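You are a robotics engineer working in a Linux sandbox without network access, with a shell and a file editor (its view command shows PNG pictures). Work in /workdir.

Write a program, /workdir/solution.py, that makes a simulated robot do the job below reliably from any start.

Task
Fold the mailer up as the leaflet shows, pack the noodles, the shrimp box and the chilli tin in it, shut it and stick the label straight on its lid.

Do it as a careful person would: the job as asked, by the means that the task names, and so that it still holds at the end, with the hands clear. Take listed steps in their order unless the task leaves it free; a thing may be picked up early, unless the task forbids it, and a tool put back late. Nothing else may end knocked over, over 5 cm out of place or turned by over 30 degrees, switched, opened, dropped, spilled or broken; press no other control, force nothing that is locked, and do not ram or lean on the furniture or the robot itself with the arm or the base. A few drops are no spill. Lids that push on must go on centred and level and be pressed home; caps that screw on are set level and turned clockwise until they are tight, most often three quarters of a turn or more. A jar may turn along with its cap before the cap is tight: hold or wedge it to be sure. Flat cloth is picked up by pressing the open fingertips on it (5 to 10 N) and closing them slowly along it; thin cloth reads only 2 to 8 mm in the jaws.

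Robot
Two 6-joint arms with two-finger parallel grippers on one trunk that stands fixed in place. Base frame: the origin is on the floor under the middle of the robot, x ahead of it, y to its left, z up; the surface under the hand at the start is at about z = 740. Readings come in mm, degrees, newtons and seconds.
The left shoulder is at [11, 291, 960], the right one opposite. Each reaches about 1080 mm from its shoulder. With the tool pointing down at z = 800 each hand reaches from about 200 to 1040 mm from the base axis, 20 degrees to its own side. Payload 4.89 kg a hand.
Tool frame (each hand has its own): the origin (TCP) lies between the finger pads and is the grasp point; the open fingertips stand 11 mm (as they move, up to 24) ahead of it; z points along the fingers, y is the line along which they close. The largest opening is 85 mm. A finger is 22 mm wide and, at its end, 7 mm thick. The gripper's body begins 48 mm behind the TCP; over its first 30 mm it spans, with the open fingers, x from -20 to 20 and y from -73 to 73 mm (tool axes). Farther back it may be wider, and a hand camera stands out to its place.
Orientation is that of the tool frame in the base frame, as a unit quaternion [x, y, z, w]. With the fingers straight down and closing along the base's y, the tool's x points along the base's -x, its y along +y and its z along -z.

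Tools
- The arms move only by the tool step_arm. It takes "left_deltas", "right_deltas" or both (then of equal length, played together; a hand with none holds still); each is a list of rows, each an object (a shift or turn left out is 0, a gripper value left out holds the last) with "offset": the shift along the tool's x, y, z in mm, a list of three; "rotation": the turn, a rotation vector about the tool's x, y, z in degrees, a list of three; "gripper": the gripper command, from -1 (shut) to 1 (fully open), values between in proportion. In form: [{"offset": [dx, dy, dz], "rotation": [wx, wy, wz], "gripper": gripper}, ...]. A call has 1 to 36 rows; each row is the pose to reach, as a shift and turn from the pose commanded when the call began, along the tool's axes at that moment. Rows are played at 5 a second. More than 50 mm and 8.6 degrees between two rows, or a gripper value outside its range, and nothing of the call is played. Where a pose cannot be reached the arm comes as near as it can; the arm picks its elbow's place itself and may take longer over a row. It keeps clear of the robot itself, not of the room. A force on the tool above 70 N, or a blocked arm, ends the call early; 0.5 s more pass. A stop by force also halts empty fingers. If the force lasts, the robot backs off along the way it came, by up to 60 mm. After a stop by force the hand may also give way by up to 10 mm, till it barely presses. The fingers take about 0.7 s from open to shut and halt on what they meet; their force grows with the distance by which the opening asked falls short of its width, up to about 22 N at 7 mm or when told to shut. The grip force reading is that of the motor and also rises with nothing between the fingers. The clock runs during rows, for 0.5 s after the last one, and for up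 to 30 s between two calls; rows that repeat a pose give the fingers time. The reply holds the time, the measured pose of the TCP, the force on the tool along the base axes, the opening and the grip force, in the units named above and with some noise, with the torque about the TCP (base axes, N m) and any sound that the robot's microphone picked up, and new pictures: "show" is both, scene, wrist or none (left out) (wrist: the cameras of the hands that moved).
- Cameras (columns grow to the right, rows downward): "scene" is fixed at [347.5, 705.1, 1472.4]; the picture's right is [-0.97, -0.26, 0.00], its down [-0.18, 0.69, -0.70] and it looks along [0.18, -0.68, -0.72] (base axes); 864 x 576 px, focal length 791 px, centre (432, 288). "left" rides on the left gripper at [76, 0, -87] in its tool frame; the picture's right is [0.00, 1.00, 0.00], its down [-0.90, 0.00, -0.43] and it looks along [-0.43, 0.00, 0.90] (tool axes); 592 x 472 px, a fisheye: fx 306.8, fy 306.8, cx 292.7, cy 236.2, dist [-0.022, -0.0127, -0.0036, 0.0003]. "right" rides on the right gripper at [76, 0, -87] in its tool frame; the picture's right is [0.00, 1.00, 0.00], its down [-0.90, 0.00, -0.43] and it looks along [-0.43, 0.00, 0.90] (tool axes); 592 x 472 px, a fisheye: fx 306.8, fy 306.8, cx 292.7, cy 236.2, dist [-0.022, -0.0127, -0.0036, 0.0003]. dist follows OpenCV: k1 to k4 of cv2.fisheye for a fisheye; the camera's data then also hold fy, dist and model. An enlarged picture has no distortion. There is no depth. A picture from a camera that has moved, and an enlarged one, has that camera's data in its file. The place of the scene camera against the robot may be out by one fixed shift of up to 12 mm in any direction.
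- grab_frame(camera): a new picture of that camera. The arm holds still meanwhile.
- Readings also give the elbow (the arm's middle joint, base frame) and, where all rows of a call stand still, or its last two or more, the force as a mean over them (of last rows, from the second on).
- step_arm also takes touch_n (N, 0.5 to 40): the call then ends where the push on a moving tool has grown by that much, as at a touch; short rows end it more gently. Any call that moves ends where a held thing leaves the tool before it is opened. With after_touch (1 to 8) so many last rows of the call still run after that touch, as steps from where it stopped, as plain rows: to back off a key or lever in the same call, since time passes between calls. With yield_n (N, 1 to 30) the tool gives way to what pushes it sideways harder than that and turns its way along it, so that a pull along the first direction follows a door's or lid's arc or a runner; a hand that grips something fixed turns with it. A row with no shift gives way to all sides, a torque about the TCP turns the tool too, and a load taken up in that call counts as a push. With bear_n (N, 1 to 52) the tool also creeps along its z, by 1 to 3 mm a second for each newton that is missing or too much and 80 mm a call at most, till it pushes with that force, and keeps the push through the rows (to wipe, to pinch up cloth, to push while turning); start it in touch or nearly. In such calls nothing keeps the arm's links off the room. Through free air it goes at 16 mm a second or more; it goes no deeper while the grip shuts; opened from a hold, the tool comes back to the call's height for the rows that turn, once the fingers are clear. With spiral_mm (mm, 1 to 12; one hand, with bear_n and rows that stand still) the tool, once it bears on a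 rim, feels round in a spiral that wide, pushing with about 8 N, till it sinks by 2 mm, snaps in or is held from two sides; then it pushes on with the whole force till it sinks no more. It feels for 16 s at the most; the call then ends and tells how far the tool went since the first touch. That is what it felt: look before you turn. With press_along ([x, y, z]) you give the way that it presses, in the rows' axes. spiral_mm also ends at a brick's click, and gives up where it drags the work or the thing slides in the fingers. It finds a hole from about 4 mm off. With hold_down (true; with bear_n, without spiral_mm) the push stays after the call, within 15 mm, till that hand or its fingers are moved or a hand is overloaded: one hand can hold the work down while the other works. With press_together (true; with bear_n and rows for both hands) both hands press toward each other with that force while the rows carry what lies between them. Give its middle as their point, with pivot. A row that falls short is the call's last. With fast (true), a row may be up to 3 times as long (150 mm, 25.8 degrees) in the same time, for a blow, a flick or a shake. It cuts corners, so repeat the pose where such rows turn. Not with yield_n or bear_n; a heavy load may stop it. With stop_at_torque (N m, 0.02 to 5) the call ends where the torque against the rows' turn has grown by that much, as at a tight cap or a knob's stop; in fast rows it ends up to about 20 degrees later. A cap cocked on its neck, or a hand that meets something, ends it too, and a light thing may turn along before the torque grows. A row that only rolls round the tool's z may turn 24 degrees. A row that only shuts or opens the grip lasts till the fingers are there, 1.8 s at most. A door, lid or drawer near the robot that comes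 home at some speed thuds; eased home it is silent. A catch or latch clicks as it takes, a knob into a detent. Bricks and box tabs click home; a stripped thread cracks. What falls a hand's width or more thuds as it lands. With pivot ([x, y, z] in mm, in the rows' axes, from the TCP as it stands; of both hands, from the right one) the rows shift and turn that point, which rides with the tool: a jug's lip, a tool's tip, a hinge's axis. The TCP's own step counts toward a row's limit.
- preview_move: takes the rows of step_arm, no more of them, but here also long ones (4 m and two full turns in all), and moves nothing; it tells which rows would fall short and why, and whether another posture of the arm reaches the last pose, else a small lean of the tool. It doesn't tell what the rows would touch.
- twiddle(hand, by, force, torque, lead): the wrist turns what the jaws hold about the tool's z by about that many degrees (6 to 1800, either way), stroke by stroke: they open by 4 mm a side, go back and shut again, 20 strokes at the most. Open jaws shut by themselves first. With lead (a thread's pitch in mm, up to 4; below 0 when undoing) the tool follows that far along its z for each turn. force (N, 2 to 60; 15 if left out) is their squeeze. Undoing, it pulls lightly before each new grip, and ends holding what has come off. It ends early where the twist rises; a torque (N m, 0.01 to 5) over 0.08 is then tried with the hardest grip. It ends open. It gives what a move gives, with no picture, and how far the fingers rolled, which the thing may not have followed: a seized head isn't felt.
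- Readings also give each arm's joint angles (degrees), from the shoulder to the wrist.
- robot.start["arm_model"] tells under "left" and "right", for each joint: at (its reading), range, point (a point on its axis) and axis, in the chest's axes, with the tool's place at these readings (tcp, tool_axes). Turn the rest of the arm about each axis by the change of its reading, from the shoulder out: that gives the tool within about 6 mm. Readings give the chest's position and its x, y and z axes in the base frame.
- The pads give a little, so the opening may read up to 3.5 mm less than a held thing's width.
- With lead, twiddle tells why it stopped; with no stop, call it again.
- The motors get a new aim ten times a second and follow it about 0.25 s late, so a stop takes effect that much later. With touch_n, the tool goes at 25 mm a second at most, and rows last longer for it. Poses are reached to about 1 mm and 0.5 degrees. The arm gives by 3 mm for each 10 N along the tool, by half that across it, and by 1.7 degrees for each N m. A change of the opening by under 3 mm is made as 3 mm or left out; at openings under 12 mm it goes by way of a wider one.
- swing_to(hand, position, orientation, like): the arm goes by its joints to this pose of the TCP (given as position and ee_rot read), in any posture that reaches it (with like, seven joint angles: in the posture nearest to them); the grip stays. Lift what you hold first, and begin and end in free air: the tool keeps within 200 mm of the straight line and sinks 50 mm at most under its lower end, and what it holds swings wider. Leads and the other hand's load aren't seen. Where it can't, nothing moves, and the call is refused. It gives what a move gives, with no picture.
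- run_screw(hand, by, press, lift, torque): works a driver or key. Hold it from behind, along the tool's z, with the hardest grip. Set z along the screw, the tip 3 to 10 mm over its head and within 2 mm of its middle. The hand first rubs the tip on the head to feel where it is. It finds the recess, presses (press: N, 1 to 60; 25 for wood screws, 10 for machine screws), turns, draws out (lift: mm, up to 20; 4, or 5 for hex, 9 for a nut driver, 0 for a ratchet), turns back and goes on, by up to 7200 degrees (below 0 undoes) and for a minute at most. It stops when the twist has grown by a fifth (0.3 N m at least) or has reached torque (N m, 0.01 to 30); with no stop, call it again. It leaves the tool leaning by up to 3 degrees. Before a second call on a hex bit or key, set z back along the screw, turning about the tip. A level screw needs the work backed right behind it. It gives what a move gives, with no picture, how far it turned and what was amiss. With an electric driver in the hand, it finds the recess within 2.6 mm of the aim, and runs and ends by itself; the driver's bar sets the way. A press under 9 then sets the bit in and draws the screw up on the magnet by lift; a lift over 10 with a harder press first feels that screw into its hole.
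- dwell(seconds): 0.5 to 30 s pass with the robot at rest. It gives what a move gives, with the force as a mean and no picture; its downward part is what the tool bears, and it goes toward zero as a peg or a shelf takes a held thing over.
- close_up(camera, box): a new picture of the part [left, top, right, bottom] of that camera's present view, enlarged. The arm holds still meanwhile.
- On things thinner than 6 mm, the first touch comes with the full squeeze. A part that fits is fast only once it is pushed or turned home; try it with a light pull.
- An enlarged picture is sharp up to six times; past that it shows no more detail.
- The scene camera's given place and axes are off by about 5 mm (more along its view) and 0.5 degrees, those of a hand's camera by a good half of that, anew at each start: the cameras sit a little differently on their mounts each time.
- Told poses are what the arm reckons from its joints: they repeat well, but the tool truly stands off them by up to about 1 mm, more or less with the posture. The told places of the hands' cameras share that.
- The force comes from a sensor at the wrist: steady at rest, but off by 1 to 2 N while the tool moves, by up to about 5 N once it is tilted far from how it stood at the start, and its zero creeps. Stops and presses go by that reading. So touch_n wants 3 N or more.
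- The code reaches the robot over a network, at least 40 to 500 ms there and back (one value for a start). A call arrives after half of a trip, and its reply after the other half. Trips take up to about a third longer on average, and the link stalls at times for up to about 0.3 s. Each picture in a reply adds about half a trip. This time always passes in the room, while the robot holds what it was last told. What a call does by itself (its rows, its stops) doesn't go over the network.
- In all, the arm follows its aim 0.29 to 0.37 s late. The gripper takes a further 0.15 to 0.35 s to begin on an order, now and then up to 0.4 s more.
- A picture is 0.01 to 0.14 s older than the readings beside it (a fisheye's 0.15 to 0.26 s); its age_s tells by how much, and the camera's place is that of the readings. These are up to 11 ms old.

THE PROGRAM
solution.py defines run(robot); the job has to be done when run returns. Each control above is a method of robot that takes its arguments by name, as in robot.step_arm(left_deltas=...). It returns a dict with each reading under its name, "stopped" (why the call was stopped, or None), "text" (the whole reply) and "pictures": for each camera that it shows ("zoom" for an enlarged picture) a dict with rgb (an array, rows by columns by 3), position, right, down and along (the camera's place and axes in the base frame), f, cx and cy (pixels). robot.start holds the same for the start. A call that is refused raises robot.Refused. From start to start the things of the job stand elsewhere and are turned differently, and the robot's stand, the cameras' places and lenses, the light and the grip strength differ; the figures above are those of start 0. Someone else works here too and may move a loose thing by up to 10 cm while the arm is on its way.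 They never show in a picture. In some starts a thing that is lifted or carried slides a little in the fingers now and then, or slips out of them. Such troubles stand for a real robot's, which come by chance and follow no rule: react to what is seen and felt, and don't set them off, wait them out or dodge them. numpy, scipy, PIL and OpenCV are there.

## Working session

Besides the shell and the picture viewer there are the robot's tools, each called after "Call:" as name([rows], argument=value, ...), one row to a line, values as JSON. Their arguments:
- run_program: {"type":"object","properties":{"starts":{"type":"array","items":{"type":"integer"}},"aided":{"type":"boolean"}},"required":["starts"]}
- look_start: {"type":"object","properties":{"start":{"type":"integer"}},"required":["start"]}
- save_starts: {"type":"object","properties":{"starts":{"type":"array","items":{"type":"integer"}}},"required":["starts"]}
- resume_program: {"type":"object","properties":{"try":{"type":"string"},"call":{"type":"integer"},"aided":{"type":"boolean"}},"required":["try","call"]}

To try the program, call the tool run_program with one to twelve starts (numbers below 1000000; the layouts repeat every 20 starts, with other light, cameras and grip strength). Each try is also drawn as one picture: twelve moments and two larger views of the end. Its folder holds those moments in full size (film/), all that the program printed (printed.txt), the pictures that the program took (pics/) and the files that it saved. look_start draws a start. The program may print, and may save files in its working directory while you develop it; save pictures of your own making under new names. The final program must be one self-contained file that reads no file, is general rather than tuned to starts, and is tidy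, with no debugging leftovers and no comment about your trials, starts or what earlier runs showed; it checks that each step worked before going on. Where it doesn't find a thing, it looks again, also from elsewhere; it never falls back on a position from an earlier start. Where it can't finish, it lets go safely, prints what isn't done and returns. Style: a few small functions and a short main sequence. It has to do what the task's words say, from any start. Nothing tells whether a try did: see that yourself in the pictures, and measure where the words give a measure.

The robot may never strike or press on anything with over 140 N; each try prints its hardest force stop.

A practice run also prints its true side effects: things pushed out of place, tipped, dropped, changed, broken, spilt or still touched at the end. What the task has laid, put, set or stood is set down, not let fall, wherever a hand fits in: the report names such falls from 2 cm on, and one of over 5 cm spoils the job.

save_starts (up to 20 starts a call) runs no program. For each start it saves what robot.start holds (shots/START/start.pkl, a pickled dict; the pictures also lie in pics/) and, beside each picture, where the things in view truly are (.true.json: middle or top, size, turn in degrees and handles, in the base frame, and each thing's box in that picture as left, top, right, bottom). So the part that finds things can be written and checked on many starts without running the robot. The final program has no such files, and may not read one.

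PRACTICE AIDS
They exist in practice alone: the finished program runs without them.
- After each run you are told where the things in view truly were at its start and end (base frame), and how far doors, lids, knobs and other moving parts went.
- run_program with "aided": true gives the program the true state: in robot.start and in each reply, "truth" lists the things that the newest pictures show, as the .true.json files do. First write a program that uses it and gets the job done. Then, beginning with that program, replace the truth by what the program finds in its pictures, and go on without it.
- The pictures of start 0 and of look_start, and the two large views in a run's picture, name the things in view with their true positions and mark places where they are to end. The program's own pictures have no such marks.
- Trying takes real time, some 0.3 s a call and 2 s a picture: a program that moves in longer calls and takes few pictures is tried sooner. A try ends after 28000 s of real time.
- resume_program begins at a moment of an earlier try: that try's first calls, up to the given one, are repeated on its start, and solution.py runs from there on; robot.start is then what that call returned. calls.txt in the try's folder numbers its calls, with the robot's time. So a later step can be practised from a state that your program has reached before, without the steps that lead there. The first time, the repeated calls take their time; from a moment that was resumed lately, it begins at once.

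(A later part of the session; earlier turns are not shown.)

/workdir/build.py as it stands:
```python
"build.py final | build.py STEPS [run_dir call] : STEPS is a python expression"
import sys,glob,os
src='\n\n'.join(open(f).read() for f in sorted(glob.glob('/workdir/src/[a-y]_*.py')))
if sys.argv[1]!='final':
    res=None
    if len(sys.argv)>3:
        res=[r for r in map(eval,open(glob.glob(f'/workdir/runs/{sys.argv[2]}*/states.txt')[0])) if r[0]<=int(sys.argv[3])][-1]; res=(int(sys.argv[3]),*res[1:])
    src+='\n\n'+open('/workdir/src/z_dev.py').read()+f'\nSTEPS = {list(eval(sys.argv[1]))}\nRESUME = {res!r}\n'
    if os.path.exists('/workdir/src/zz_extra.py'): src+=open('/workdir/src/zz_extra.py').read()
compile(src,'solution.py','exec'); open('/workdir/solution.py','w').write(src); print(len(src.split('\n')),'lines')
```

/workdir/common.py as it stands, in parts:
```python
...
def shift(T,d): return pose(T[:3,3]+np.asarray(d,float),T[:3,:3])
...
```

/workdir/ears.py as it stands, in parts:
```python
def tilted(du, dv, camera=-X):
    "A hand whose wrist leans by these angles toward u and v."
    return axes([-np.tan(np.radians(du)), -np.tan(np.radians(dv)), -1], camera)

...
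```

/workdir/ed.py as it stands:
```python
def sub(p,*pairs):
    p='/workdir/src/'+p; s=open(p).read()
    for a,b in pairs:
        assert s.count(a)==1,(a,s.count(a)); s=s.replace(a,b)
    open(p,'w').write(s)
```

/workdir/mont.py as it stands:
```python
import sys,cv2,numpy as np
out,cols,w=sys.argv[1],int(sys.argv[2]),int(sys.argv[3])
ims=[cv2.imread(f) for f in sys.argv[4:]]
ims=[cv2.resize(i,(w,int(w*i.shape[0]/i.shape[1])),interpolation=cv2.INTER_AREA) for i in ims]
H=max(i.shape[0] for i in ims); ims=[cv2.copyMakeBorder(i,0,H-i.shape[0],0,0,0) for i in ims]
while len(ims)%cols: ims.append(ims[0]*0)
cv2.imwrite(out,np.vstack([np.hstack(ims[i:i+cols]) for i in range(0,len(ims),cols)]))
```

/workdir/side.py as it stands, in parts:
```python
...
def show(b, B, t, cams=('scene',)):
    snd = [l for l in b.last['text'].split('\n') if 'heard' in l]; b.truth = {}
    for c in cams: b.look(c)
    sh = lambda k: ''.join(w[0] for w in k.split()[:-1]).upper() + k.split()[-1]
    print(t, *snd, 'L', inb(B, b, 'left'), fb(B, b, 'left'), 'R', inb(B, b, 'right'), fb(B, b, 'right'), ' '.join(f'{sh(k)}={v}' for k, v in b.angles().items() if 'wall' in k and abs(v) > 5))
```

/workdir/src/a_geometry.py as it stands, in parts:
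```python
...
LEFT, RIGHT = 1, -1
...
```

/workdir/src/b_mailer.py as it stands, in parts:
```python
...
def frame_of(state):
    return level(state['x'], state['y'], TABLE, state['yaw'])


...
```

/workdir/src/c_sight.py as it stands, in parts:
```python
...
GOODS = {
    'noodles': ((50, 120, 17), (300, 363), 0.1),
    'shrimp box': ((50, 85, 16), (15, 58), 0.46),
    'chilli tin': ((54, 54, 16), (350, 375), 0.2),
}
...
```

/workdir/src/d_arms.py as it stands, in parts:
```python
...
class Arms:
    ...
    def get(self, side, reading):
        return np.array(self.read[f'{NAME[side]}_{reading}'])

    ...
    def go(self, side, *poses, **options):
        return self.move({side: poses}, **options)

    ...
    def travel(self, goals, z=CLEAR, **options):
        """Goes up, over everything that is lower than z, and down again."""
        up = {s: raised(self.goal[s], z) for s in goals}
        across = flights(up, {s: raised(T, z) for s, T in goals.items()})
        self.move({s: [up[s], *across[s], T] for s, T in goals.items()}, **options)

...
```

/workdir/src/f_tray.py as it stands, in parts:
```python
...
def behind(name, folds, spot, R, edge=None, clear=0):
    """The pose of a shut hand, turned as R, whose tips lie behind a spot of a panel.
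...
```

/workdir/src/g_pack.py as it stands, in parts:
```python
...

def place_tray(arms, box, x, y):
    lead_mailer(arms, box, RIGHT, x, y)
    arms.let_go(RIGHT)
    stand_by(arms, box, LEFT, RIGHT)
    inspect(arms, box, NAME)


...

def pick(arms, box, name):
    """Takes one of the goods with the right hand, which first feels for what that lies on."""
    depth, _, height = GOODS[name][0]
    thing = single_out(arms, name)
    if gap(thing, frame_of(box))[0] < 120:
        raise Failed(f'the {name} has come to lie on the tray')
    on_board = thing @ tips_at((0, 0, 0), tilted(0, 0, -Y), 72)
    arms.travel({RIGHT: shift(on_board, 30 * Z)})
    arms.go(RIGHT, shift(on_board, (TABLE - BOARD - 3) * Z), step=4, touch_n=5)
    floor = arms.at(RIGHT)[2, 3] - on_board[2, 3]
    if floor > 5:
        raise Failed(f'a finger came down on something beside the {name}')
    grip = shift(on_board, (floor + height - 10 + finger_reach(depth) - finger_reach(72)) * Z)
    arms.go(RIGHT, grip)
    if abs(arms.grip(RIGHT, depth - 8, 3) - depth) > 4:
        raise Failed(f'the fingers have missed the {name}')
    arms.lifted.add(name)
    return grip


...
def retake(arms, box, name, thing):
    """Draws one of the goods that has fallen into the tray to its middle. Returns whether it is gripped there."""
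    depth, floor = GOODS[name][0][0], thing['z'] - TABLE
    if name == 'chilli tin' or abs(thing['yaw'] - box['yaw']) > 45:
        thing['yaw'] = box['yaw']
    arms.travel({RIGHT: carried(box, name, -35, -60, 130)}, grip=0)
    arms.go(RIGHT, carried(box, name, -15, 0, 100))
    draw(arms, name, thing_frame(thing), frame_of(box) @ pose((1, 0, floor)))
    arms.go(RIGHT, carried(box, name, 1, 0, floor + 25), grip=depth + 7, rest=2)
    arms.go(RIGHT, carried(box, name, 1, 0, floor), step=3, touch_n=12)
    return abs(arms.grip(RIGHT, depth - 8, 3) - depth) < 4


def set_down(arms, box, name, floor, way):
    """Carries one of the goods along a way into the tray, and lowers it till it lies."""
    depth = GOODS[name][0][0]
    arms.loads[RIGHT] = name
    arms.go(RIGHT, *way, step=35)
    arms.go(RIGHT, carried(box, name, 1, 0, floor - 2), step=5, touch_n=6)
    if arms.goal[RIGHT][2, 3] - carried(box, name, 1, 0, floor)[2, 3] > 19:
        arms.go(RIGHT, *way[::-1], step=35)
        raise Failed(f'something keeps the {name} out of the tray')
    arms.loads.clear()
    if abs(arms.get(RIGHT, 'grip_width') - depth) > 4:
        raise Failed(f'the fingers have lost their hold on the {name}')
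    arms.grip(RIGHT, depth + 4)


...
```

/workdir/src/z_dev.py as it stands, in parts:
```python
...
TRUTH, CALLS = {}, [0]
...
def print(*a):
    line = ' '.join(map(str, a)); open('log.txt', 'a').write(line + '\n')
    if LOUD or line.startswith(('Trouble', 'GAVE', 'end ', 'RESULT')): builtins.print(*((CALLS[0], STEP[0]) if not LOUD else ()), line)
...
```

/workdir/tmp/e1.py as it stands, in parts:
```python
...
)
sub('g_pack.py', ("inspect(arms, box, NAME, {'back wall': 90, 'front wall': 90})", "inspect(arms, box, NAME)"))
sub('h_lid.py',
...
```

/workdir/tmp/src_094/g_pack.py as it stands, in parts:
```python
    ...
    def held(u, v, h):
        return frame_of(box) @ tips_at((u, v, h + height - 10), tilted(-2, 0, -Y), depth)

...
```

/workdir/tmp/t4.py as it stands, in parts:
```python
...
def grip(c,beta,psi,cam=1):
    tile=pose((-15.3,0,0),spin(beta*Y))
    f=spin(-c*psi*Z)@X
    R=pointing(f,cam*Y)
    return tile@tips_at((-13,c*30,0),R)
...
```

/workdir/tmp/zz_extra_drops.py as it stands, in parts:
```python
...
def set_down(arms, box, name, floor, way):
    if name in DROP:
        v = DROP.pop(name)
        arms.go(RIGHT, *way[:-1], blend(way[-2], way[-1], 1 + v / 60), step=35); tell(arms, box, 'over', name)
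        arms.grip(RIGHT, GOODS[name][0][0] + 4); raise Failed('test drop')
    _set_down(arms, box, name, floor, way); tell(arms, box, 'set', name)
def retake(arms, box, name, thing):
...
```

Call:
run_program(starts=[82,1,3,5,21,36], aided=true)

```text
start 82: the program ran to its end; ended at 108 s after 50 calls; force stops 0; side effects: none; picture: runs/101_start82/film.png
truly, at the start (base frame, mm): mailer middle [464.0, 38.0, 741.0], turned -69.0 degrees; noodles middle [641.0, -308.0, 758.0], turned -67.0 degrees; mailer inside top [468.0, 39.0, 743.0], turned -69.0 degrees; shrimp box middle [557.0, -335.0, 758.0], turned -72.0 degrees; chilli tin middle [477.0, -370.0, 758.0], turned -69.0 degrees; label middle [588.0, 420.0, 815.0], turned -83.0 degrees; goods board middle [559.0, -339.0, 745.0], turned -69.0 degrees; mailer left lid wing middle [603.0, 216.0, 741.0], turned to 0.0 degrees (shut 90.0, open 0.0); mailer left back ear middle [509.0, 187.0, 741.0], turned to 0.0 degrees (shut 90.0, open 0.0); mailer right inner wall middle [543.0, -161.0, 741.0], turned to 0.0 degrees (shut 90.0, open 0.0); mailer lid middle [645.0, 109.0, 741.0], turned to -0.0 degrees (shut 90.0, open 0.0); mailer back wall middle [555.0, 74.0, 741.0], turned to -0.0 degrees (shut 90.0, open 0.0); mailer right wall top middle [528.0, -125.0, 741.0], turned to 0.0 degrees (shut 90.0, open 0.0); mailer tuck flap middle [731.0, 143.0, 741.0], turned to -0.0 degrees (shut 90.0, open 0.0); mailer left outer wall middle [415.0, 164.0, 741.0], turned to 0.0 degrees (shut 90.0, open 0.0); mailer left wall top middle [400.0, 201.0, 741.0], turned to 0.0 degrees (shut 90.0, open 0.0)
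truly, at the end (base frame, mm): mailer middle [464.0, 38.0, 741.0], turned -69.0 degrees; noodles middle [640.0, -309.0, 758.0], turned -68.0 degrees; mailer inside top [468.0, 39.0, 743.0], turned -69.0 degrees; shrimp box middle [560.0, -334.0, 758.0], turned -72.0 degrees; chilli tin middle [478.0, -370.0, 758.0], turned -69.0 degrees; label middle [588.0, 420.0, 815.0], turned -83.0 degrees; goods board middle [559.0, -339.0, 745.0], turned -69.0 degrees; mailer right inner wall middle [543.0, -161.0, 741.0], turned to 0.0 degrees (shut 90.0, open 0.0); mailer right wall top middle [528.0, -125.0, 741.0], turned to 0.0 degrees (shut 90.0, open 0.0); mailer right front ear middle [419.0, -112.0, 741.0], turned to -0.0 degrees (shut 90.0, open 0.0); mailer right outer wall middle [514.0, -88.0, 741.0], turned to 0.0 degrees (shut 90.0, open 0.0); mailer right back ear middle [599.0, -41.0, 741.0], turned to 0.0 degrees (shut 90.0, open 0.0); mailer left back ear middle [509.0, 187.0, 741.0], turned to 0.0 degrees (shut 90.0, open 0.0); mailer left wall top middle [400.0, 201.0, 741.0], turned to 0.0 degrees (shut 90.0, open 0.0); mailer left outer wall middle [415.0, 164.0, 741.0], turned to 0.0 degrees (shut 90.0, open 0.0); mailer left inner wall middle [386.0, 237.0, 741.0], turned to 0.0 degrees (shut 90.0, open 0.0)
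truly, parts that move: mailer left lid wing turns from 90 (shut) to 0 (open) degrees: 0 at the start, 0 to 0 on the way, 0 at the end; mailer left back ear turns from 90 (shut) to 0 (open) degrees: 0 at the start, 0 to 0 on the way, 0 at the end; mailer right inner wall turns from 90 (shut) to 0 (open) degrees: 0 at the start, 0 to 0 on the way, 0 at the end; mailer lid turns from 90 (shut) to 0 (open) degrees: -0 at the start, -0 to -0 on the way, -0 at the end; mailer back wall turns from 90 (shut) to 0 (open) degrees: -0 at the start, -0 to -0 on the way, -0 at the end; mailer right wall top turns from 90 (shut) to 0 (open) degrees: 0 at the start, 0 to 0 on the way, 0 at the end; mailer tuck flap turns from 90 (shut) to 0 (open) degrees: -0 at the start, -0 to -0 on the way, -0 at the end; mailer left outer wall turns from 90 (shut) to 0 (open) degrees: 0 at the start, 0 to 0 on the way, 0 at the end
25 survey() RESULT shrimp box 48:48.4/0.8 47.5:48.4/0.7 47:48.1/3.1 46:48.1/6.7 42:46.1/21.7 free 0.29999999999999716 0.1
37 survey() RESULT noodles 47:49.9/18.3 45:49.9/25.9 free 0.0 0.0
49 survey() RESULT chilli tin 51:53.6/17.8 49:53.6/22.2 free 0.29999999999999716 0.1
50 survey() end call 50 t 107.9

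start 1: the program ran to its end; ended at 118 s after 49 calls; force stops 0; side effects: none; picture: runs/101_start1/film.png
truly, at the start (base frame, mm): mailer middle [505.0, 11.0, 741.0], turned -70.0 degrees; noodles middle [692.0, -310.0, 758.0], turned -64.0 degrees; mailer inside top [509.0, 13.0, 743.0], turned -70.0 degrees; shrimp box middle [610.0, -341.0, 758.0], turned -69.0 degrees; chilli tin middle [532.0, -382.0, 758.0], turned -66.0 degrees; label middle [640.0, 369.0, 815.0], turned -105.0 degrees; goods board middle [612.0, -346.0, 745.0], turned -66.0 degrees; mailer left back ear middle [553.0, 160.0, 741.0], turned to 0.0 degrees (shut 90.0, open 0.0); mailer left lid wing middle [648.0, 187.0, 741.0], turned to 0.0 degrees (shut 90.0, open 0.0); mailer left outer wall middle [458.0, 138.0, 741.0], turned to 0.0 degrees (shut 90.0, open 0.0); mailer left wall top middle [444.0, 175.0, 741.0], turned to 0.0 degrees (shut 90.0, open 0.0); mailer left inner wall middle [430.0, 212.0, 741.0], turned to 0.0 degrees (shut 90.0, open 0.0); label feeder middle [676.0, 359.0, 777.0], turned -105.0 degrees; mailer back wall middle [597.0, 46.0, 741.0], turned to -0.0 degrees (shut 90.0, open 0.0); mailer lid middle [687.0, 79.0, 741.0], turned to -0.0 degrees (shut 90.0, open 0.0); mailer right inner wall middle [580.0, -189.0, 741.0], turned to 0.0 degrees (shut 90.0, open 0.0)
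truly, at the end (base frame, mm): mailer middle [505.0, 11.0, 741.0], turned -70.0 degrees; noodles middle [691.0, -310.0, 758.0], turned -64.0 degrees; mailer inside top [509.0, 13.0, 743.0], turned -70.0 degrees; shrimp box middle [610.0, -341.0, 758.0], turned -69.0 degrees; chilli tin middle [532.0, -382.0, 758.0], turned -65.0 degrees; label middle [640.0, 369.0, 815.0], turned -105.0 degrees; goods board middle [612.0, -346.0, 745.0], turned -66.0 degrees; mailer right inner wall middle [580.0, -189.0, 741.0], turned to 0.0 degrees (shut 90.0, open 0.0); mailer right wall top middle [566.0, -152.0, 741.0], turned to 0.0 degrees (shut 90.0, open 0.0); mailer right front ear middle [457.0, -137.0, 741.0], turned to -0.0 degrees (shut 90.0, open 0.0); mailer right outer wall middle [552.0, -115.0, 741.0], turned to 0.0 degrees (shut 90.0, open 0.0); mailer right back ear middle [639.0, -70.0, 741.0], turned to 0.0 degrees (shut 90.0, open 0.0); mailer left back ear middle [553.0, 160.0, 741.0], turned to 0.0 degrees (shut 90.0, open 0.0); mailer left wall top middle [444.0, 175.0, 741.0], turned to 0.0 degrees (shut 90.0, open 0.0); mailer left outer wall middle [458.0, 138.0, 741.0], turned to 0.0 degrees (shut 90.0, open 0.0); mailer left inner wall middle [430.0, 212.0, 741.0], turned to 0.0 degrees (shut 90.0, open 0.0)
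truly, parts that move: mailer left back ear turns from 90 (shut) to 0 (open) degrees: 0 at the start, 0 to 0 on the way, 0 at the end; mailer left lid wing turns from 90 (shut) to 0 (open) degrees: 0 at the start, 0 to 0 on the way, 0 at the end; mailer left outer wall turns from 90 (shut) to 0 (open) degrees: 0 at the start, 0 to 0 on the way, 0 at the end; mailer left wall top turns from 90 (shut) to 0 (open) degrees: 0 at the start, 0 to 0 on the way, 0 at the end; mailer left inner wall turns from 90 (shut) to 0 (open) degrees: 0 at the start, 0 to 0 on the way, 0 at the end; mailer back wall turns from 90 (shut) to 0 (open) degrees: -0 at the start, -0 to -0 on the way, -0 at the end; mailer lid turns from 90 (shut) to 0 (open) degrees: -0 at the start, -0 to -0 on the way, -0 at the end; mailer right inner wall turns from 90 (shut) to 0 (open) degrees: 0 at the start, 0 to 0 on the way, 0 at the end
24 survey() RESULT shrimp box 48:50.0/5.5 47.5:49.6/7.0 47:49.6/12.3 46:49.6/13.9 42:48.8/35.3 free 0.29999999999999716 0.0
36 survey() RESULT noodles 47:50.0/18.0 45:50.0/24.9 free 0.0 0.1
48 survey() RESULT chilli tin 51:53.2/17.2 49:53.2/20.0 free -0.10000000000000142 0.0
49 survey() end call 49 t 117.9

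start 3: the program ran to its end; ended at 120 s after 49 calls; force stops 0; side effects: none; picture: runs/101_start3/film.png
truly, at the start (base frame, mm): mailer middle [552.0, -32.0, 741.0], turned -62.0 degrees; noodles middle [677.0, -379.0, 758.0], turned -87.0 degrees; mailer inside top [556.0, -30.0, 743.0], turned -62.0 degrees; shrimp box middle [588.0, -375.0, 758.0], turned -92.0 degrees; chilli tin middle [501.0, -381.0, 758.0], turned -89.0 degrees; label middle [631.0, 338.0, 815.0], turned -124.0 degrees; goods board middle [589.0, -380.0, 745.0], turned -89.0 degrees; mailer left lid wing middle [669.0, 162.0, 741.0], turned to 0.0 degrees (shut 90.0, open 0.0); mailer left back ear middle [579.0, 122.0, 741.0], turned to 0.0 degrees (shut 90.0, open 0.0); mailer lid middle [723.0, 61.0, 741.0], turned to -0.0 degrees (shut 90.0, open 0.0); mailer back wall middle [638.0, 15.0, 741.0], turned to -0.0 degrees (shut 90.0, open 0.0); label feeder middle [662.0, 317.0, 777.0], turned -124.0 degrees; mailer right inner wall middle [654.0, -220.0, 741.0], turned to 0.0 degrees (shut 90.0, open 0.0); mailer left outer wall middle [488.0, 87.0, 741.0], turned to 0.0 degrees (shut 90.0, open 0.0); mailer left wall top middle [469.0, 122.0, 741.0], turned to 0.0 degrees (shut 90.0, open 0.0); mailer tuck flap middle [805.0, 105.0, 741.0], turned to -0.0 degrees (shut 90.0, open 0.0)
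truly, at the end (base frame, mm): mailer middle [552.0, -32.0, 741.0], turned -62.0 degrees; noodles middle [677.0, -379.0, 758.0], turned -88.0 degrees; mailer inside top [556.0, -30.0, 743.0], turned -62.0 degrees; shrimp box middle [589.0, -375.0, 758.0], turned -92.0 degrees; chilli tin middle [499.0, -381.0, 758.0], turned -89.0 degrees; label middle [631.0, 338.0, 815.0], turned -124.0 degrees; goods board middle [589.0, -380.0, 745.0], turned -89.0 degrees; mailer right front ear middle [526.0, -186.0, 741.0], turned to -0.0 degrees (shut 90.0, open 0.0); mailer right inner wall middle [654.0, -220.0, 741.0], turned to 0.0 degrees (shut 90.0, open 0.0); mailer right wall top middle [635.0, -185.0, 741.0], turned to 0.0 degrees (shut 90.0, open 0.0); mailer right outer wall middle [616.0, -150.0, 741.0], turned to 0.0 degrees (shut 90.0, open 0.0); mailer front wall middle [466.0, -78.0, 741.0], turned to 0.0 degrees (shut 90.0, open 0.0); mailer right back ear middle [696.0, -93.0, 741.0], turned to 0.0 degrees (shut 90.0, open 0.0); mailer left back ear middle [579.0, 122.0, 741.0], turned to 0.0 degrees (shut 90.0, open 0.0); mailer left outer wall middle [488.0, 87.0, 741.0], turned to 0.0 degrees (shut 90.0, open 0.0); mailer left wall top middle [469.0, 122.0, 741.0], turned to 0.0 degrees (shut 90.0, open 0.0)
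truly, parts that move: mailer left lid wing turns from 90 (shut) to 0 (open) degrees: 0 at the start, 0 to 0 on the way, 0 at the end; mailer left back ear turns from 90 (shut) to 0 (open) degrees: 0 at the start, 0 to 0 on the way, 0 at the end; mailer lid turns from 90 (shut) to 0 (open) degrees: -0 at the start, -0 to -0 on the way, -0 at the end; mailer back wall turns from 90 (shut) to 0 (open) degrees: -0 at the start, -0 to -0 on the way, -0 at the end; mailer right inner wall turns from 90 (shut) to 0 (open) degrees: 0 at the start, 0 to 0 on the way, 0 at the end; mailer left outer wall turns from 90 (shut) to 0 (open) degrees: 0 at the start, 0 to 0 on the way, 0 at the end; mailer left wall top turns from 90 (shut) to 0 (open) degrees: 0 at the start, 0 to 0 on the way, 0 at the end; mailer tuck flap turns from 90 (shut) to 0 (open) degrees: -0 at the start, -0 to -0 on the way, -0 at the end
24 survey() RESULT shrimp box 48:50.0/2.7 47.5:49.5/4.0 47:49.5/3.9 46:49.5/6.1 42:49.2/15.1 free 0.5 0.1
36 survey() RESULT noodles 47:50.0/5.1 45:50.0/20.5 free 0.0 0.1
48 survey() RESULT chilli tin 51:53.5/4.3 49:53.5/20.8 free 0.5 0.0
49 survey() end call 49 t 119.9

start 5: the program ran to its end; ended at 116 s after 49 calls; force stops 0; side effects: none; picture: runs/101_start5/film.png
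truly, at the start (base frame, mm): mailer middle [508.0, 64.0, 741.0], turned -127.0 degrees; noodles middle [591.0, -301.0, 758.0], turned -89.0 degrees; mailer inside top [511.0, 61.0, 743.0], turned -127.0 degrees; shrimp box middle [503.0, -295.0, 758.0], turned -94.0 degrees; chilli tin middle [415.0, -299.0, 758.0], turned -91.0 degrees; label middle [571.0, 423.0, 815.0], turned -106.0 degrees; mailer left wall top middle [612.0, 204.0, 741.0], turned to 0.0 degrees (shut 90.0, open 0.0); mailer left outer wall middle [588.0, 172.0, 741.0], turned to 0.0 degrees (shut 90.0, open 0.0); mailer left inner wall middle [635.0, 236.0, 741.0], turned to 0.0 degrees (shut 90.0, open 0.0); mailer left back ear middle [658.0, 105.0, 741.0], turned to 0.0 degrees (shut 90.0, open 0.0); goods board middle [503.0, -300.0, 745.0], turned -91.0 degrees; mailer left front ear middle [503.0, 220.0, 741.0], turned to -0.0 degrees (shut 90.0, open 0.0); mailer left lid wing middle [732.0, 40.0, 741.0], turned to 0.0 degrees (shut 90.0, open 0.0); mailer back wall middle [587.0, 5.0, 741.0], turned to -0.0 degrees (shut 90.0, open 0.0); label feeder middle [607.0, 413.0, 777.0], turned -106.0 degrees; mailer right lid wing middle [596.0, -144.0, 741.0], turned to 0.0 degrees (shut 90.0, open 0.0)
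truly, at the end (base frame, mm): mailer middle [508.0, 64.0, 741.0], turned -127.0 degrees; noodles middle [594.0, -301.0, 758.0], turned -88.0 degrees; mailer inside top [511.0, 61.0, 743.0], turned -127.0 degrees; shrimp box middle [502.0, -295.0, 758.0], turned -93.0 degrees; chilli tin middle [416.0, -299.0, 758.0], turned -91.0 degrees; label middle [571.0, 423.0, 815.0], turned -106.0 degrees; goods board middle [503.0, -300.0, 745.0], turned -91.0 degrees; mailer right inner wall middle [380.0, -109.0, 741.0], turned to 0.0 degrees (shut 90.0, open 0.0); mailer right wall top middle [404.0, -77.0, 741.0], turned to 0.0 degrees (shut 90.0, open 0.0); mailer right back ear middle [512.0, -93.0, 741.0], turned to 0.0 degrees (shut 90.0, open 0.0); mailer right lid wing middle [596.0, -144.0, 741.0], turned to 0.0 degrees (shut 90.0, open 0.0); mailer right outer wall middle [427.0, -45.0, 741.0], turned to 0.0 degrees (shut 90.0, open 0.0); mailer right front ear middle [357.0, 23.0, 741.0], turned to -0.0 degrees (shut 90.0, open 0.0); mailer back wall middle [587.0, 5.0, 741.0], turned to -0.0 degrees (shut 90.0, open 0.0); mailer lid middle [664.0, -52.0, 741.0], turned to -0.0 degrees (shut 90.0, open 0.0); mailer left front ear middle [503.0, 220.0, 741.0], turned to -0.0 degrees (shut 90.0, open 0.0)
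truly, parts that move: mailer left wall top turns from 90 (shut) to 0 (open) degrees: 0 at the start, 0 to 0 on the way, 0 at the end; mailer left outer wall turns from 90 (shut) to 0 (open) degrees: 0 at the start, 0 to 0 on the way, 0 at the end; mailer left inner wall turns from 90 (shut) to 0 (open) degrees: 0 at the start, 0 to 0 on the way, 0 at the end; mailer left back ear turns from 90 (shut) to 0 (open) degrees: 0 at the start, 0 to 0 on the way, 0 at the end; mailer left front ear turns from 90 (shut) to 0 (open) degrees: -0 at the start, -0 to -0 on the way, -0 at the end; mailer left lid wing turns from 90 (shut) to 0 (open) degrees: 0 at the start, 0 to 0 on the way, 0 at the end; mailer back wall turns from 90 (shut) to 0 (open) degrees: -0 at the start, -0 to -0 on the way, -0 at the end; mailer right lid wing turns from 90 (shut) to 0 (open) degrees: 0 at the start, 0 to 0 on the way, 0 at the end
24 survey() RESULT shrimp box 48:50.0/5.5 47.5:50.0/4.9 47:49.6/8.4 46:49.6/9.5 42:48.1/22.4 free 0.0 0.1
36 survey() RESULT noodles 47:50.0/17.5 45:50.0/17.8 free 0.0 0.1
48 survey() RESULT chilli tin 51:53.5/17.3 49:53.5/17.6 free 0.3999999999999986 0.0
49 survey() end call 49 t 115.7

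start 21: the program ran to its end; ended at 110 s after 49 calls; force stops 0; side effects: none; picture: runs/101_start21/film.png
truly, at the start (base frame, mm): mailer middle [505.0, 12.0, 741.0], turned -70.0 degrees; noodles middle [692.0, -309.0, 758.0], turned -64.0 degrees; mailer inside top [509.0, 13.0, 743.0], turned -70.0 degrees; shrimp box middle [610.0, -341.0, 758.0], turned -69.0 degrees; chilli tin middle [532.0, -381.0, 758.0], turned -66.0 degrees; label middle [640.0, 369.0, 815.0], turned -105.0 degrees; goods board middle [612.0, -345.0, 745.0], turned -66.0 degrees; mailer right inner wall middle [580.0, -189.0, 741.0], turned to 0.0 degrees (shut 90.0, open 0.0); mailer right wall top middle [566.0, -152.0, 741.0], turned to 0.0 degrees (shut 90.0, open 0.0); mailer right front ear middle [457.0, -137.0, 741.0], turned to -0.0 degrees (shut 90.0, open 0.0); mailer right outer wall middle [552.0, -115.0, 741.0], turned to 0.0 degrees (shut 90.0, open 0.0); mailer left back ear middle [553.0, 160.0, 741.0], turned to 0.0 degrees (shut 90.0, open 0.0); mailer left outer wall middle [458.0, 138.0, 741.0], turned to 0.0 degrees (shut 90.0, open 0.0); mailer left wall top middle [444.0, 175.0, 741.0], turned to 0.0 degrees (shut 90.0, open 0.0); mailer left inner wall middle [430.0, 212.0, 741.0], turned to 0.0 degrees (shut 90.0, open 0.0); mailer left lid wing middle [647.0, 187.0, 741.0], turned to 0.0 degrees (shut 90.0, open 0.0)
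truly, at the end (base frame, mm): mailer middle [505.0, 12.0, 741.0], turned -70.0 degrees; noodles middle [691.0, -310.0, 758.0], turned -64.0 degrees; mailer inside top [509.0, 13.0, 743.0], turned -70.0 degrees; shrimp box middle [611.0, -340.0, 758.0], turned -68.0 degrees; chilli tin middle [533.0, -381.0, 758.0], turned -65.0 degrees; label middle [640.0, 369.0, 815.0], turned -105.0 degrees; goods board middle [612.0, -345.0, 745.0], turned -66.0 degrees; mailer right inner wall middle [580.0, -189.0, 741.0], turned to 0.0 degrees (shut 90.0, open 0.0); mailer right wall top middle [566.0, -152.0, 741.0], turned to 0.0 degrees (shut 90.0, open 0.0); mailer right front ear middle [457.0, -137.0, 741.0], turned to -0.0 degrees (shut 90.0, open 0.0); mailer right outer wall middle [552.0, -115.0, 741.0], turned to 0.0 degrees (shut 90.0, open 0.0); mailer right back ear middle [639.0, -70.0, 741.0], turned to 0.0 degrees (shut 90.0, open 0.0); mailer left back ear middle [553.0, 160.0, 741.0], turned to 0.0 degrees (shut 90.0, open 0.0); mailer left wall top middle [444.0, 175.0, 741.0], turned to 0.0 degrees (shut 90.0, open 0.0); mailer left outer wall middle [458.0, 138.0, 741.0], turned to 0.0 degrees (shut 90.0, open 0.0); mailer left inner wall middle [430.0, 212.0, 741.0], turned to 0.0 degrees (shut 90.0, open 0.0)
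truly, parts that move: mailer right inner wall turns from 90 (shut) to 0 (open) degrees: 0 at the start, 0 to 0 on the way, 0 at the end; mailer right wall top turns from 90 (shut) to 0 (open) degrees: 0 at the start, 0 to 0 on the way, 0 at the end; mailer right front ear turns from 90 (shut) to 0 (open) degrees: -0 at the start, -0 to -0 on the way, -0 at the end; mailer right outer wall turns from 90 (shut) to 0 (open) degrees: 0 at the start, 0 to 0 on the way, 0 at the end; mailer left back ear turns from 90 (shut) to 0 (open) degrees: 0 at the start, 0 to 0 on the way, 0 at the end; mailer left outer wall turns from 90 (shut) to 0 (open) degrees: 0 at the start, 0 to 0 on the way, 0 at the end; mailer left wall top turns from 90 (shut) to 0 (open) degrees: 0 at the start, 0 to 0 on the way, 0 at the end; mailer left inner wall turns from 90 (shut) to 0 (open) degrees: 0 at the start, 0 to 0 on the way, 0 at the end
24 survey() RESULT shrimp box 48:49.9/3.7 47.5:49.9/5.6 47:49.6/5.9 46:49.6/9.5 42:49.3/24.0 free 0.0 0.0
36 survey() RESULT noodles 47:49.9/17.7 45:49.9/17.6 free 0.0 0.1
48 survey() RESULT chilli tin 51:53.1/17.4 49:53.1/18.0 free 0.10000000000000142 0.2
49 survey() end call 49 t 109.7

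start 36: the program ran to its end; ended at 112 s after 49 calls; force stops 0; side effects: none; picture: runs/101_start36/film.png
truly, at the start (base frame, mm): mailer middle [559.0, 68.0, 741.0], turned -120.0 degrees; noodles middle [642.0, -281.0, 758.0], turned -88.0 degrees; mailer inside top [562.0, 66.0, 743.0], turned -120.0 degrees; shrimp box middle [554.0, -276.0, 758.0], turned -93.0 degrees; chilli tin middle [466.0, -280.0, 758.0], turned -90.0 degrees; label middle [574.0, 434.0, 815.0], turned -97.0 degrees; goods board middle [554.0, -281.0, 745.0], turned -90.0 degrees; mailer right lid wing middle [671.0, -128.0, 741.0], turned to 0.0 degrees (shut 90.0, open 0.0); mailer right back ear middle [582.0, -86.0, 741.0], turned to 0.0 degrees (shut 90.0, open 0.0); mailer right inner wall middle [452.0, -118.0, 741.0], turned to 0.0 degrees (shut 90.0, open 0.0); mailer left front ear middle [536.0, 223.0, 741.0], turned to -0.0 degrees (shut 90.0, open 0.0); mailer right wall top middle [472.0, -83.0, 741.0], turned to 0.0 degrees (shut 90.0, open 0.0); mailer right outer wall middle [492.0, -49.0, 741.0], turned to 0.0 degrees (shut 90.0, open 0.0); mailer front wall middle [474.0, 117.0, 741.0], turned to 0.0 degrees (shut 90.0, open 0.0); mailer left outer wall middle [626.0, 185.0, 741.0], turned to 0.0 degrees (shut 90.0, open 0.0); mailer left wall top middle [646.0, 220.0, 741.0], turned to 0.0 degrees (shut 90.0, open 0.0)
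truly, at the end (base frame, mm): mailer middle [559.0, 68.0, 741.0], turned -120.0 degrees; noodles middle [640.0, -281.0, 758.0], turned -88.0 degrees; mailer inside top [562.0, 66.0, 743.0], turned -120.0 degrees; shrimp box middle [553.0, -276.0, 758.0], turned -93.0 degrees; chilli tin middle [466.0, -280.0, 758.0], turned -90.0 degrees; label middle [574.0, 434.0, 815.0], turned -97.0 degrees; goods board middle [554.0, -281.0, 745.0], turned -90.0 degrees; mailer right inner wall middle [452.0, -118.0, 741.0], turned to 0.0 degrees (shut 90.0, open 0.0); mailer right wall top middle [472.0, -83.0, 741.0], turned to 0.0 degrees (shut 90.0, open 0.0); mailer right back ear middle [582.0, -86.0, 741.0], turned to 0.0 degrees (shut 90.0, open 0.0); mailer right outer wall middle [492.0, -49.0, 741.0], turned to 0.0 degrees (shut 90.0, open 0.0); mailer right lid wing middle [671.0, -128.0, 741.0], turned to 0.0 degrees (shut 90.0, open 0.0); mailer right front ear middle [414.0, 10.0, 741.0], turned to -0.0 degrees (shut 90.0, open 0.0); mailer back wall middle [644.0, 19.0, 741.0], turned to -0.0 degrees (shut 90.0, open 0.0); mailer lid middle [728.0, -29.0, 741.0], turned to -0.0 degrees (shut 90.0, open 0.0); mailer left front ear middle [536.0, 223.0, 741.0], turned to -0.0 degrees (shut 90.0, open 0.0)
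truly, parts that move: mailer right lid wing turns from 90 (shut) to 0 (open) degrees: 0 at the start, 0 to 0 on the way, 0 at the end; mailer right back ear turns from 90 (shut) to 0 (open) degrees: 0 at the start, 0 to 0 on the way, 0 at the end; mailer right inner wall turns from 90 (shut) to 0 (open) degrees: 0 at the start, 0 to 0 on the way, 0 at the end; mailer left front ear turns from 90 (shut) to 0 (open) degrees: -0 at the start, -0 to -0 on the way, -0 at the end; mailer right wall top turns from 90 (shut) to 0 (open) degrees: 0 at the start, 0 to 0 on the way, 0 at the end; mailer right outer wall turns from 90 (shut) to 0 (open) degrees: 0 at the start, 0 to 0 on the way, 0 at the end; mailer front wall turns from 90 (shut) to 0 (open) degrees: 0 at the start, 0 to 0 on the way, 0 at the end; mailer left outer wall turns from 90 (shut) to 0 (open) degrees: 0 at the start, 0 to 0 on the way, 0 at the end
24 survey() RESULT shrimp box 48:50.0/4.2 47.5:50.0/6.4 47:49.6/6.8 46:49.6/9.7 42:49.1/22.3 free 0.0 0.1
36 survey() RESULT noodles 47:50.0/17.6 45:50.0/18.6 free 0.0 0.0
48 survey() RESULT chilli tin 51:53.6/17.8 49:53.6/17.6 free 0.3999999999999986 0.1
49 survey() end call 49 t 111.9
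```

```bash
cd /workdir && python - <<'E'
from ed import sub
sub('g_pack.py',
('''packing

def place_tray''','''packing

# How far under its width each of the goods is gripped; the shrimp box is a light carton.
SQUEEZE = {'noodles': 5, 'shrimp box': 3.5, 'chilli tin': 5}


def place_tray'''),
('''def pick(arms, box, name):''','''def holds(arms, name):
    return arms.get(RIGHT, 'grasp_force') > 1.5 and abs(arms.get(RIGHT, 'grip_width') - GOODS[name][0][0]) < 5


def clasp(arms, name):
    """Closes the right hand gently on one of the goods. Returns whether it is held."""
    for play in (4, 0.5, -SQUEEZE[name]):
        arms.grip(RIGHT, GOODS[name][0][0] + play)
    return holds(arms, name)


def pick(arms, box, name):'''),
("    if abs(arms.grip(RIGHT, depth - 8, 3) - depth) > 4:\n","    if not clasp(arms, name):\n"),
("    return abs(arms.grip(RIGHT, depth - 8, 3) - depth) < 4\n","    return clasp(arms, name)\n"),
("    if abs(arms.get(RIGHT, 'grip_width') - depth) > 4:\n","    if not holds(arms, name):\n"),
('''till it lies."""
    depth = GOODS[name][0][0]
''','''till it lies."""
'''),
("    arms.grip(RIGHT, depth + 4)\n","    arms.grip(RIGHT, GOODS[name][0][0] + 4)\n"))
E
cat > src/zz_extra.py <<'E'
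def EXTRA(arms, box):
    box.update(x=464.4, y=94.7, yaw=0.2, tip=0); box['back wall'] = 11; box['front wall'] = 70
    B = frame_of(box)
    show(arms, box, 'RESULT start', cams=('scene', 'left', 'right'))
    def pushed(angle, u=117, v=-10, du=26, dv=26):
        return B @ behind('flap', {'back wall': angle}, (u, v), tilted(du, dv, -Y), (u, 83))
    stages = [(angle, 285, np.interp(angle, [10, 22, 65, 100], [65, 35, 35, 65]), 0, 55)
              for angle in np.linspace(box['back wall'] - 4, 100, 19)]
    arms.travel({LEFT: shift(pushed(*stages[0]), 50 * B[:3, 1] + 10 * Z)}, grip=0)
    show(arms, box, 'RESULT beside', cams=('scene', 'left'))
    arms.go(LEFT, pushed(*stages[0]), step=20)
    show(arms, box, 'RESULT under', cams=('scene', 'left'))
    for s in stages[1:6]:
        arms.go(LEFT, pushed(*s))
        show(arms, box, f'RESULT {s[0]:.0f}', cams=('scene',))
    for t in TRUTH.values(): print(t)
E
python build.py '[]' 099_start84 79
```

```text
1452 lines
```

Call:
resume_program(try="099_start84", call=79, aided=true)

```text
start 84: the program ran to its end; ended at 176 s after 20 calls; force stops 0; side effects: kit box flap is still touched; kit box right inner is still touched; picture: runs/102_start84/film.png
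truly, at the start (base frame, mm): mailer middle [413.0, 53.0, 741.0], turned -96.0 degrees; noodles middle [555.0, -297.0, 758.0], turned -94.0 degrees; mailer inside top [417.0, 53.0, 743.0], turned -96.0 degrees; shrimp box middle [468.0, -282.0, 758.0], turned -99.0 degrees; chilli tin middle [380.0, -278.0, 758.0], turned -96.0 degrees; label middle [549.0, 434.0, 815.0], turned -58.0 degrees; mailer left back ear middle [522.0, 164.0, 741.0], turned to 0.0 degrees (shut 90.0, open 0.0); mailer left wall top middle [432.0, 227.0, 741.0], turned to 0.0 degrees (shut 90.0, open 0.0); mailer left outer wall middle [428.0, 187.0, 741.0], turned to 0.0 degrees (shut 90.0, open 0.0); mailer left inner wall middle [436.0, 266.0, 741.0], turned to 0.0 degrees (shut 90.0, open 0.0); mailer left lid wing middle [619.0, 145.0, 741.0], turned to 0.0 degrees (shut 90.0, open 0.0); goods board middle [468.0, -287.0, 745.0], turned -96.0 degrees; mailer back wall middle [510.0, 42.0, 741.0], turned to -0.0 degrees (shut 90.0, open 0.0); mailer left front ear middle [330.0, 186.0, 741.0], turned to -0.0 degrees (shut 90.0, open 0.0); mailer lid middle [606.0, 32.0, 741.0], turned to -0.0 degrees (shut 90.0, open 0.0); label feeder middle [580.0, 453.0, 777.0], turned -58.0 degrees
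truly, at the end (base frame, mm): mailer middle [464.0, 93.0, 757.0], turned -90.0 degrees; noodles middle [555.0, -297.0, 758.0], turned -94.0 degrees; mailer inside top [468.0, 93.0, 759.0], turned -90.0 degrees; shrimp box middle [468.0, -282.0, 758.0], turned -99.0 degrees; chilli tin middle [380.0, -278.0, 758.0], turned -96.0 degrees; label middle [549.0, 434.0, 815.0], turned -58.0 degrees; mailer right inner wall middle [465.0, -120.0, 741.0], turned to 1.8 degrees (shut 90.0, open 0.0); mailer right wall top middle [464.0, -81.0, 742.0], turned to 2.0 degrees (shut 90.0, open 0.0); mailer right outer wall middle [464.0, -41.0, 744.0], turned to 2.5 degrees (shut 90.0, open 0.0); mailer tuck flap middle [729.0, 83.0, 853.0], turned to 0.1 degrees (shut 90.0, open 0.0); mailer left lid wing middle [646.0, 201.0, 825.0], turned to 0.2 degrees (shut 90.0, open 0.0); mailer lid middle [647.0, 87.0, 812.0], turned to 4.2 degrees (shut 90.0, open 0.0); mailer right front ear middle [381.0, -28.0, 776.0], turned to -33.6 degrees (shut 90.0, open 0.0); mailer right back ear middle [558.0, -30.0, 757.0], turned to 0.0 degrees (shut 90.0, open 0.0); goods board middle [468.0, -287.0, 745.0], turned -96.0 degrees; mailer left back ear middle [558.0, 214.0, 784.0], turned to 0.0 degrees (shut 90.0, open 0.0)
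truly, parts that move: mailer left back ear turns from 90 (shut) to 0 (open) degrees: 0 at the start, 0 to 0.1 on the way, 0 at the end; mailer left wall top turns from 90 (shut) to 0 (open) degrees: 0 at the start, 0 to 0.1 on the way, 0.1 at the end; mailer left outer wall turns from 90 (shut) to 0 (open) degrees: 0 at the start, 0 to 0.9 on the way, 0.5 at the end; mailer left inner wall turns from 90 (shut) to 0 (open) degrees: 0 at the start, 0 to 0 on the way, -0 at the end; mailer left lid wing turns from 90 (shut) to 0 (open) degrees: 0 at the start, 0 to 0.2 on the way, 0.2 at the end; mailer back wall turns from 90 (shut) to 0 (open) degrees: -0 at the start, -0 to 35.3 on the way, 10.8 at the end; mailer left front ear turns from 90 (shut) to 0 (open) degrees: -0 at the start, -71.3 to -0 on the way, -34.3 at the end; mailer lid turns from 90 (shut) to 0 (open) degrees: -0 at the start, -0.1 to 6.2 on the way, 4.2 at the end
99  end call 99 t 175.7
```

```bash
cd /workdir && cut -c1-260 runs/102_start84/log.txt | head -12; ls runs/102_start84/pics | grep png | tr '\n' ' '; python mont.py tmp/o.png 3 520 $(ls runs/102_start84/pics/*scene.png | tail -8)
```

```text
   RESULT start l [  5.9 166.6 346.3] [-0.3 -1.4  1.1] r [   0.2 -211.9   -9.6] [-5.  -1.2 24.6] g=0,86 BW=10.8 FW=78.7 RFE=-33.9
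   RESULT beside l [285.1 125.2  17.3] [ 0.6 -1.6  4.2] r [   0.2 -211.9   -9.6] [-5.  -1.7 24.8] g=0,86 RFE=-33.9
   RESULT under l [285.8  75.7   8.6] [1.2 0.5 6.9] r [   0.2 -211.9   -9.6] [-4.4  0.  24. ] g=0,86 RFE=-33.9
   RESULT 12 l [284.8  70.4  24.4] [ 0.2 -1.5  3.2] r [   0.2 -211.9   -9.6] [-5.  -1.1 24.6] g=0,86 RFE=-33.9
   RESULT 17 l [283.9  59.9  36.8] [ 0.4 -0.8  2.6] r [   0.3 -211.9   -9.6] [-4.9 -0.9 24.2] g=0,86 RFE=-33.8
   RESULT 22 l [282.8  50.6  52.2] [1.7 1.4 4.1] r [   0.2 -211.9   -9.6] [-4.8 -1.5 24.3] g=0,86 RFE=-33.6
   RESULT 28 l [276.1  48.6  71.5] [ 0.7 -2.   3.1] r [   0.3 -211.9   -9.6] [-4.7 -1.2 24.3] g=0,86 RFE=-33.6
   RESULT 33 l [269.   48.3  91. ] [ 1.1 -1.6  2.3] r [   0.3 -211.9   -9.6] [-4.5 -1.  24.7] g=0,86 lid=4.2 RFE=-33.6
{'name': 'mailer', 'centre': [464.0, 93.0, 757.0], 'size': [196.0, 123.0, 3.0], 'yaw': -90.0, 'tilt': 6, 'foot_top_z': [745.0, 770.0]}
{'name': 'noodles', 'centre': [555.0, -297.0, 758.0], 'size': [120.0, 50.0, 17.0], 'yaw': -94.0, 'tilt': 0, 'foot_top_z': [750.0, 767.0]}
{'name': 'mailer inside', 'top': [468.0, 93.0, 759.0], 'size': [152.0, 96.0], 'yaw': -90.0}
{'name': 'shrimp box', 'centre': [468.0, -282.0, 758.0], 'size': [85.0, 50.0, 16.0], 'yaw': -99.0, 'tilt': 0, 'foot_top_z': [750.0, 766.0]}
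101_left.png 103_scene.png 104_left.png 105_right.png 107_scene.png 108_left.png 110_scene.png 111_left.png 113_scene.png 115_scene.png 117_scene.png 119_scene.png 121_scene.png 
```

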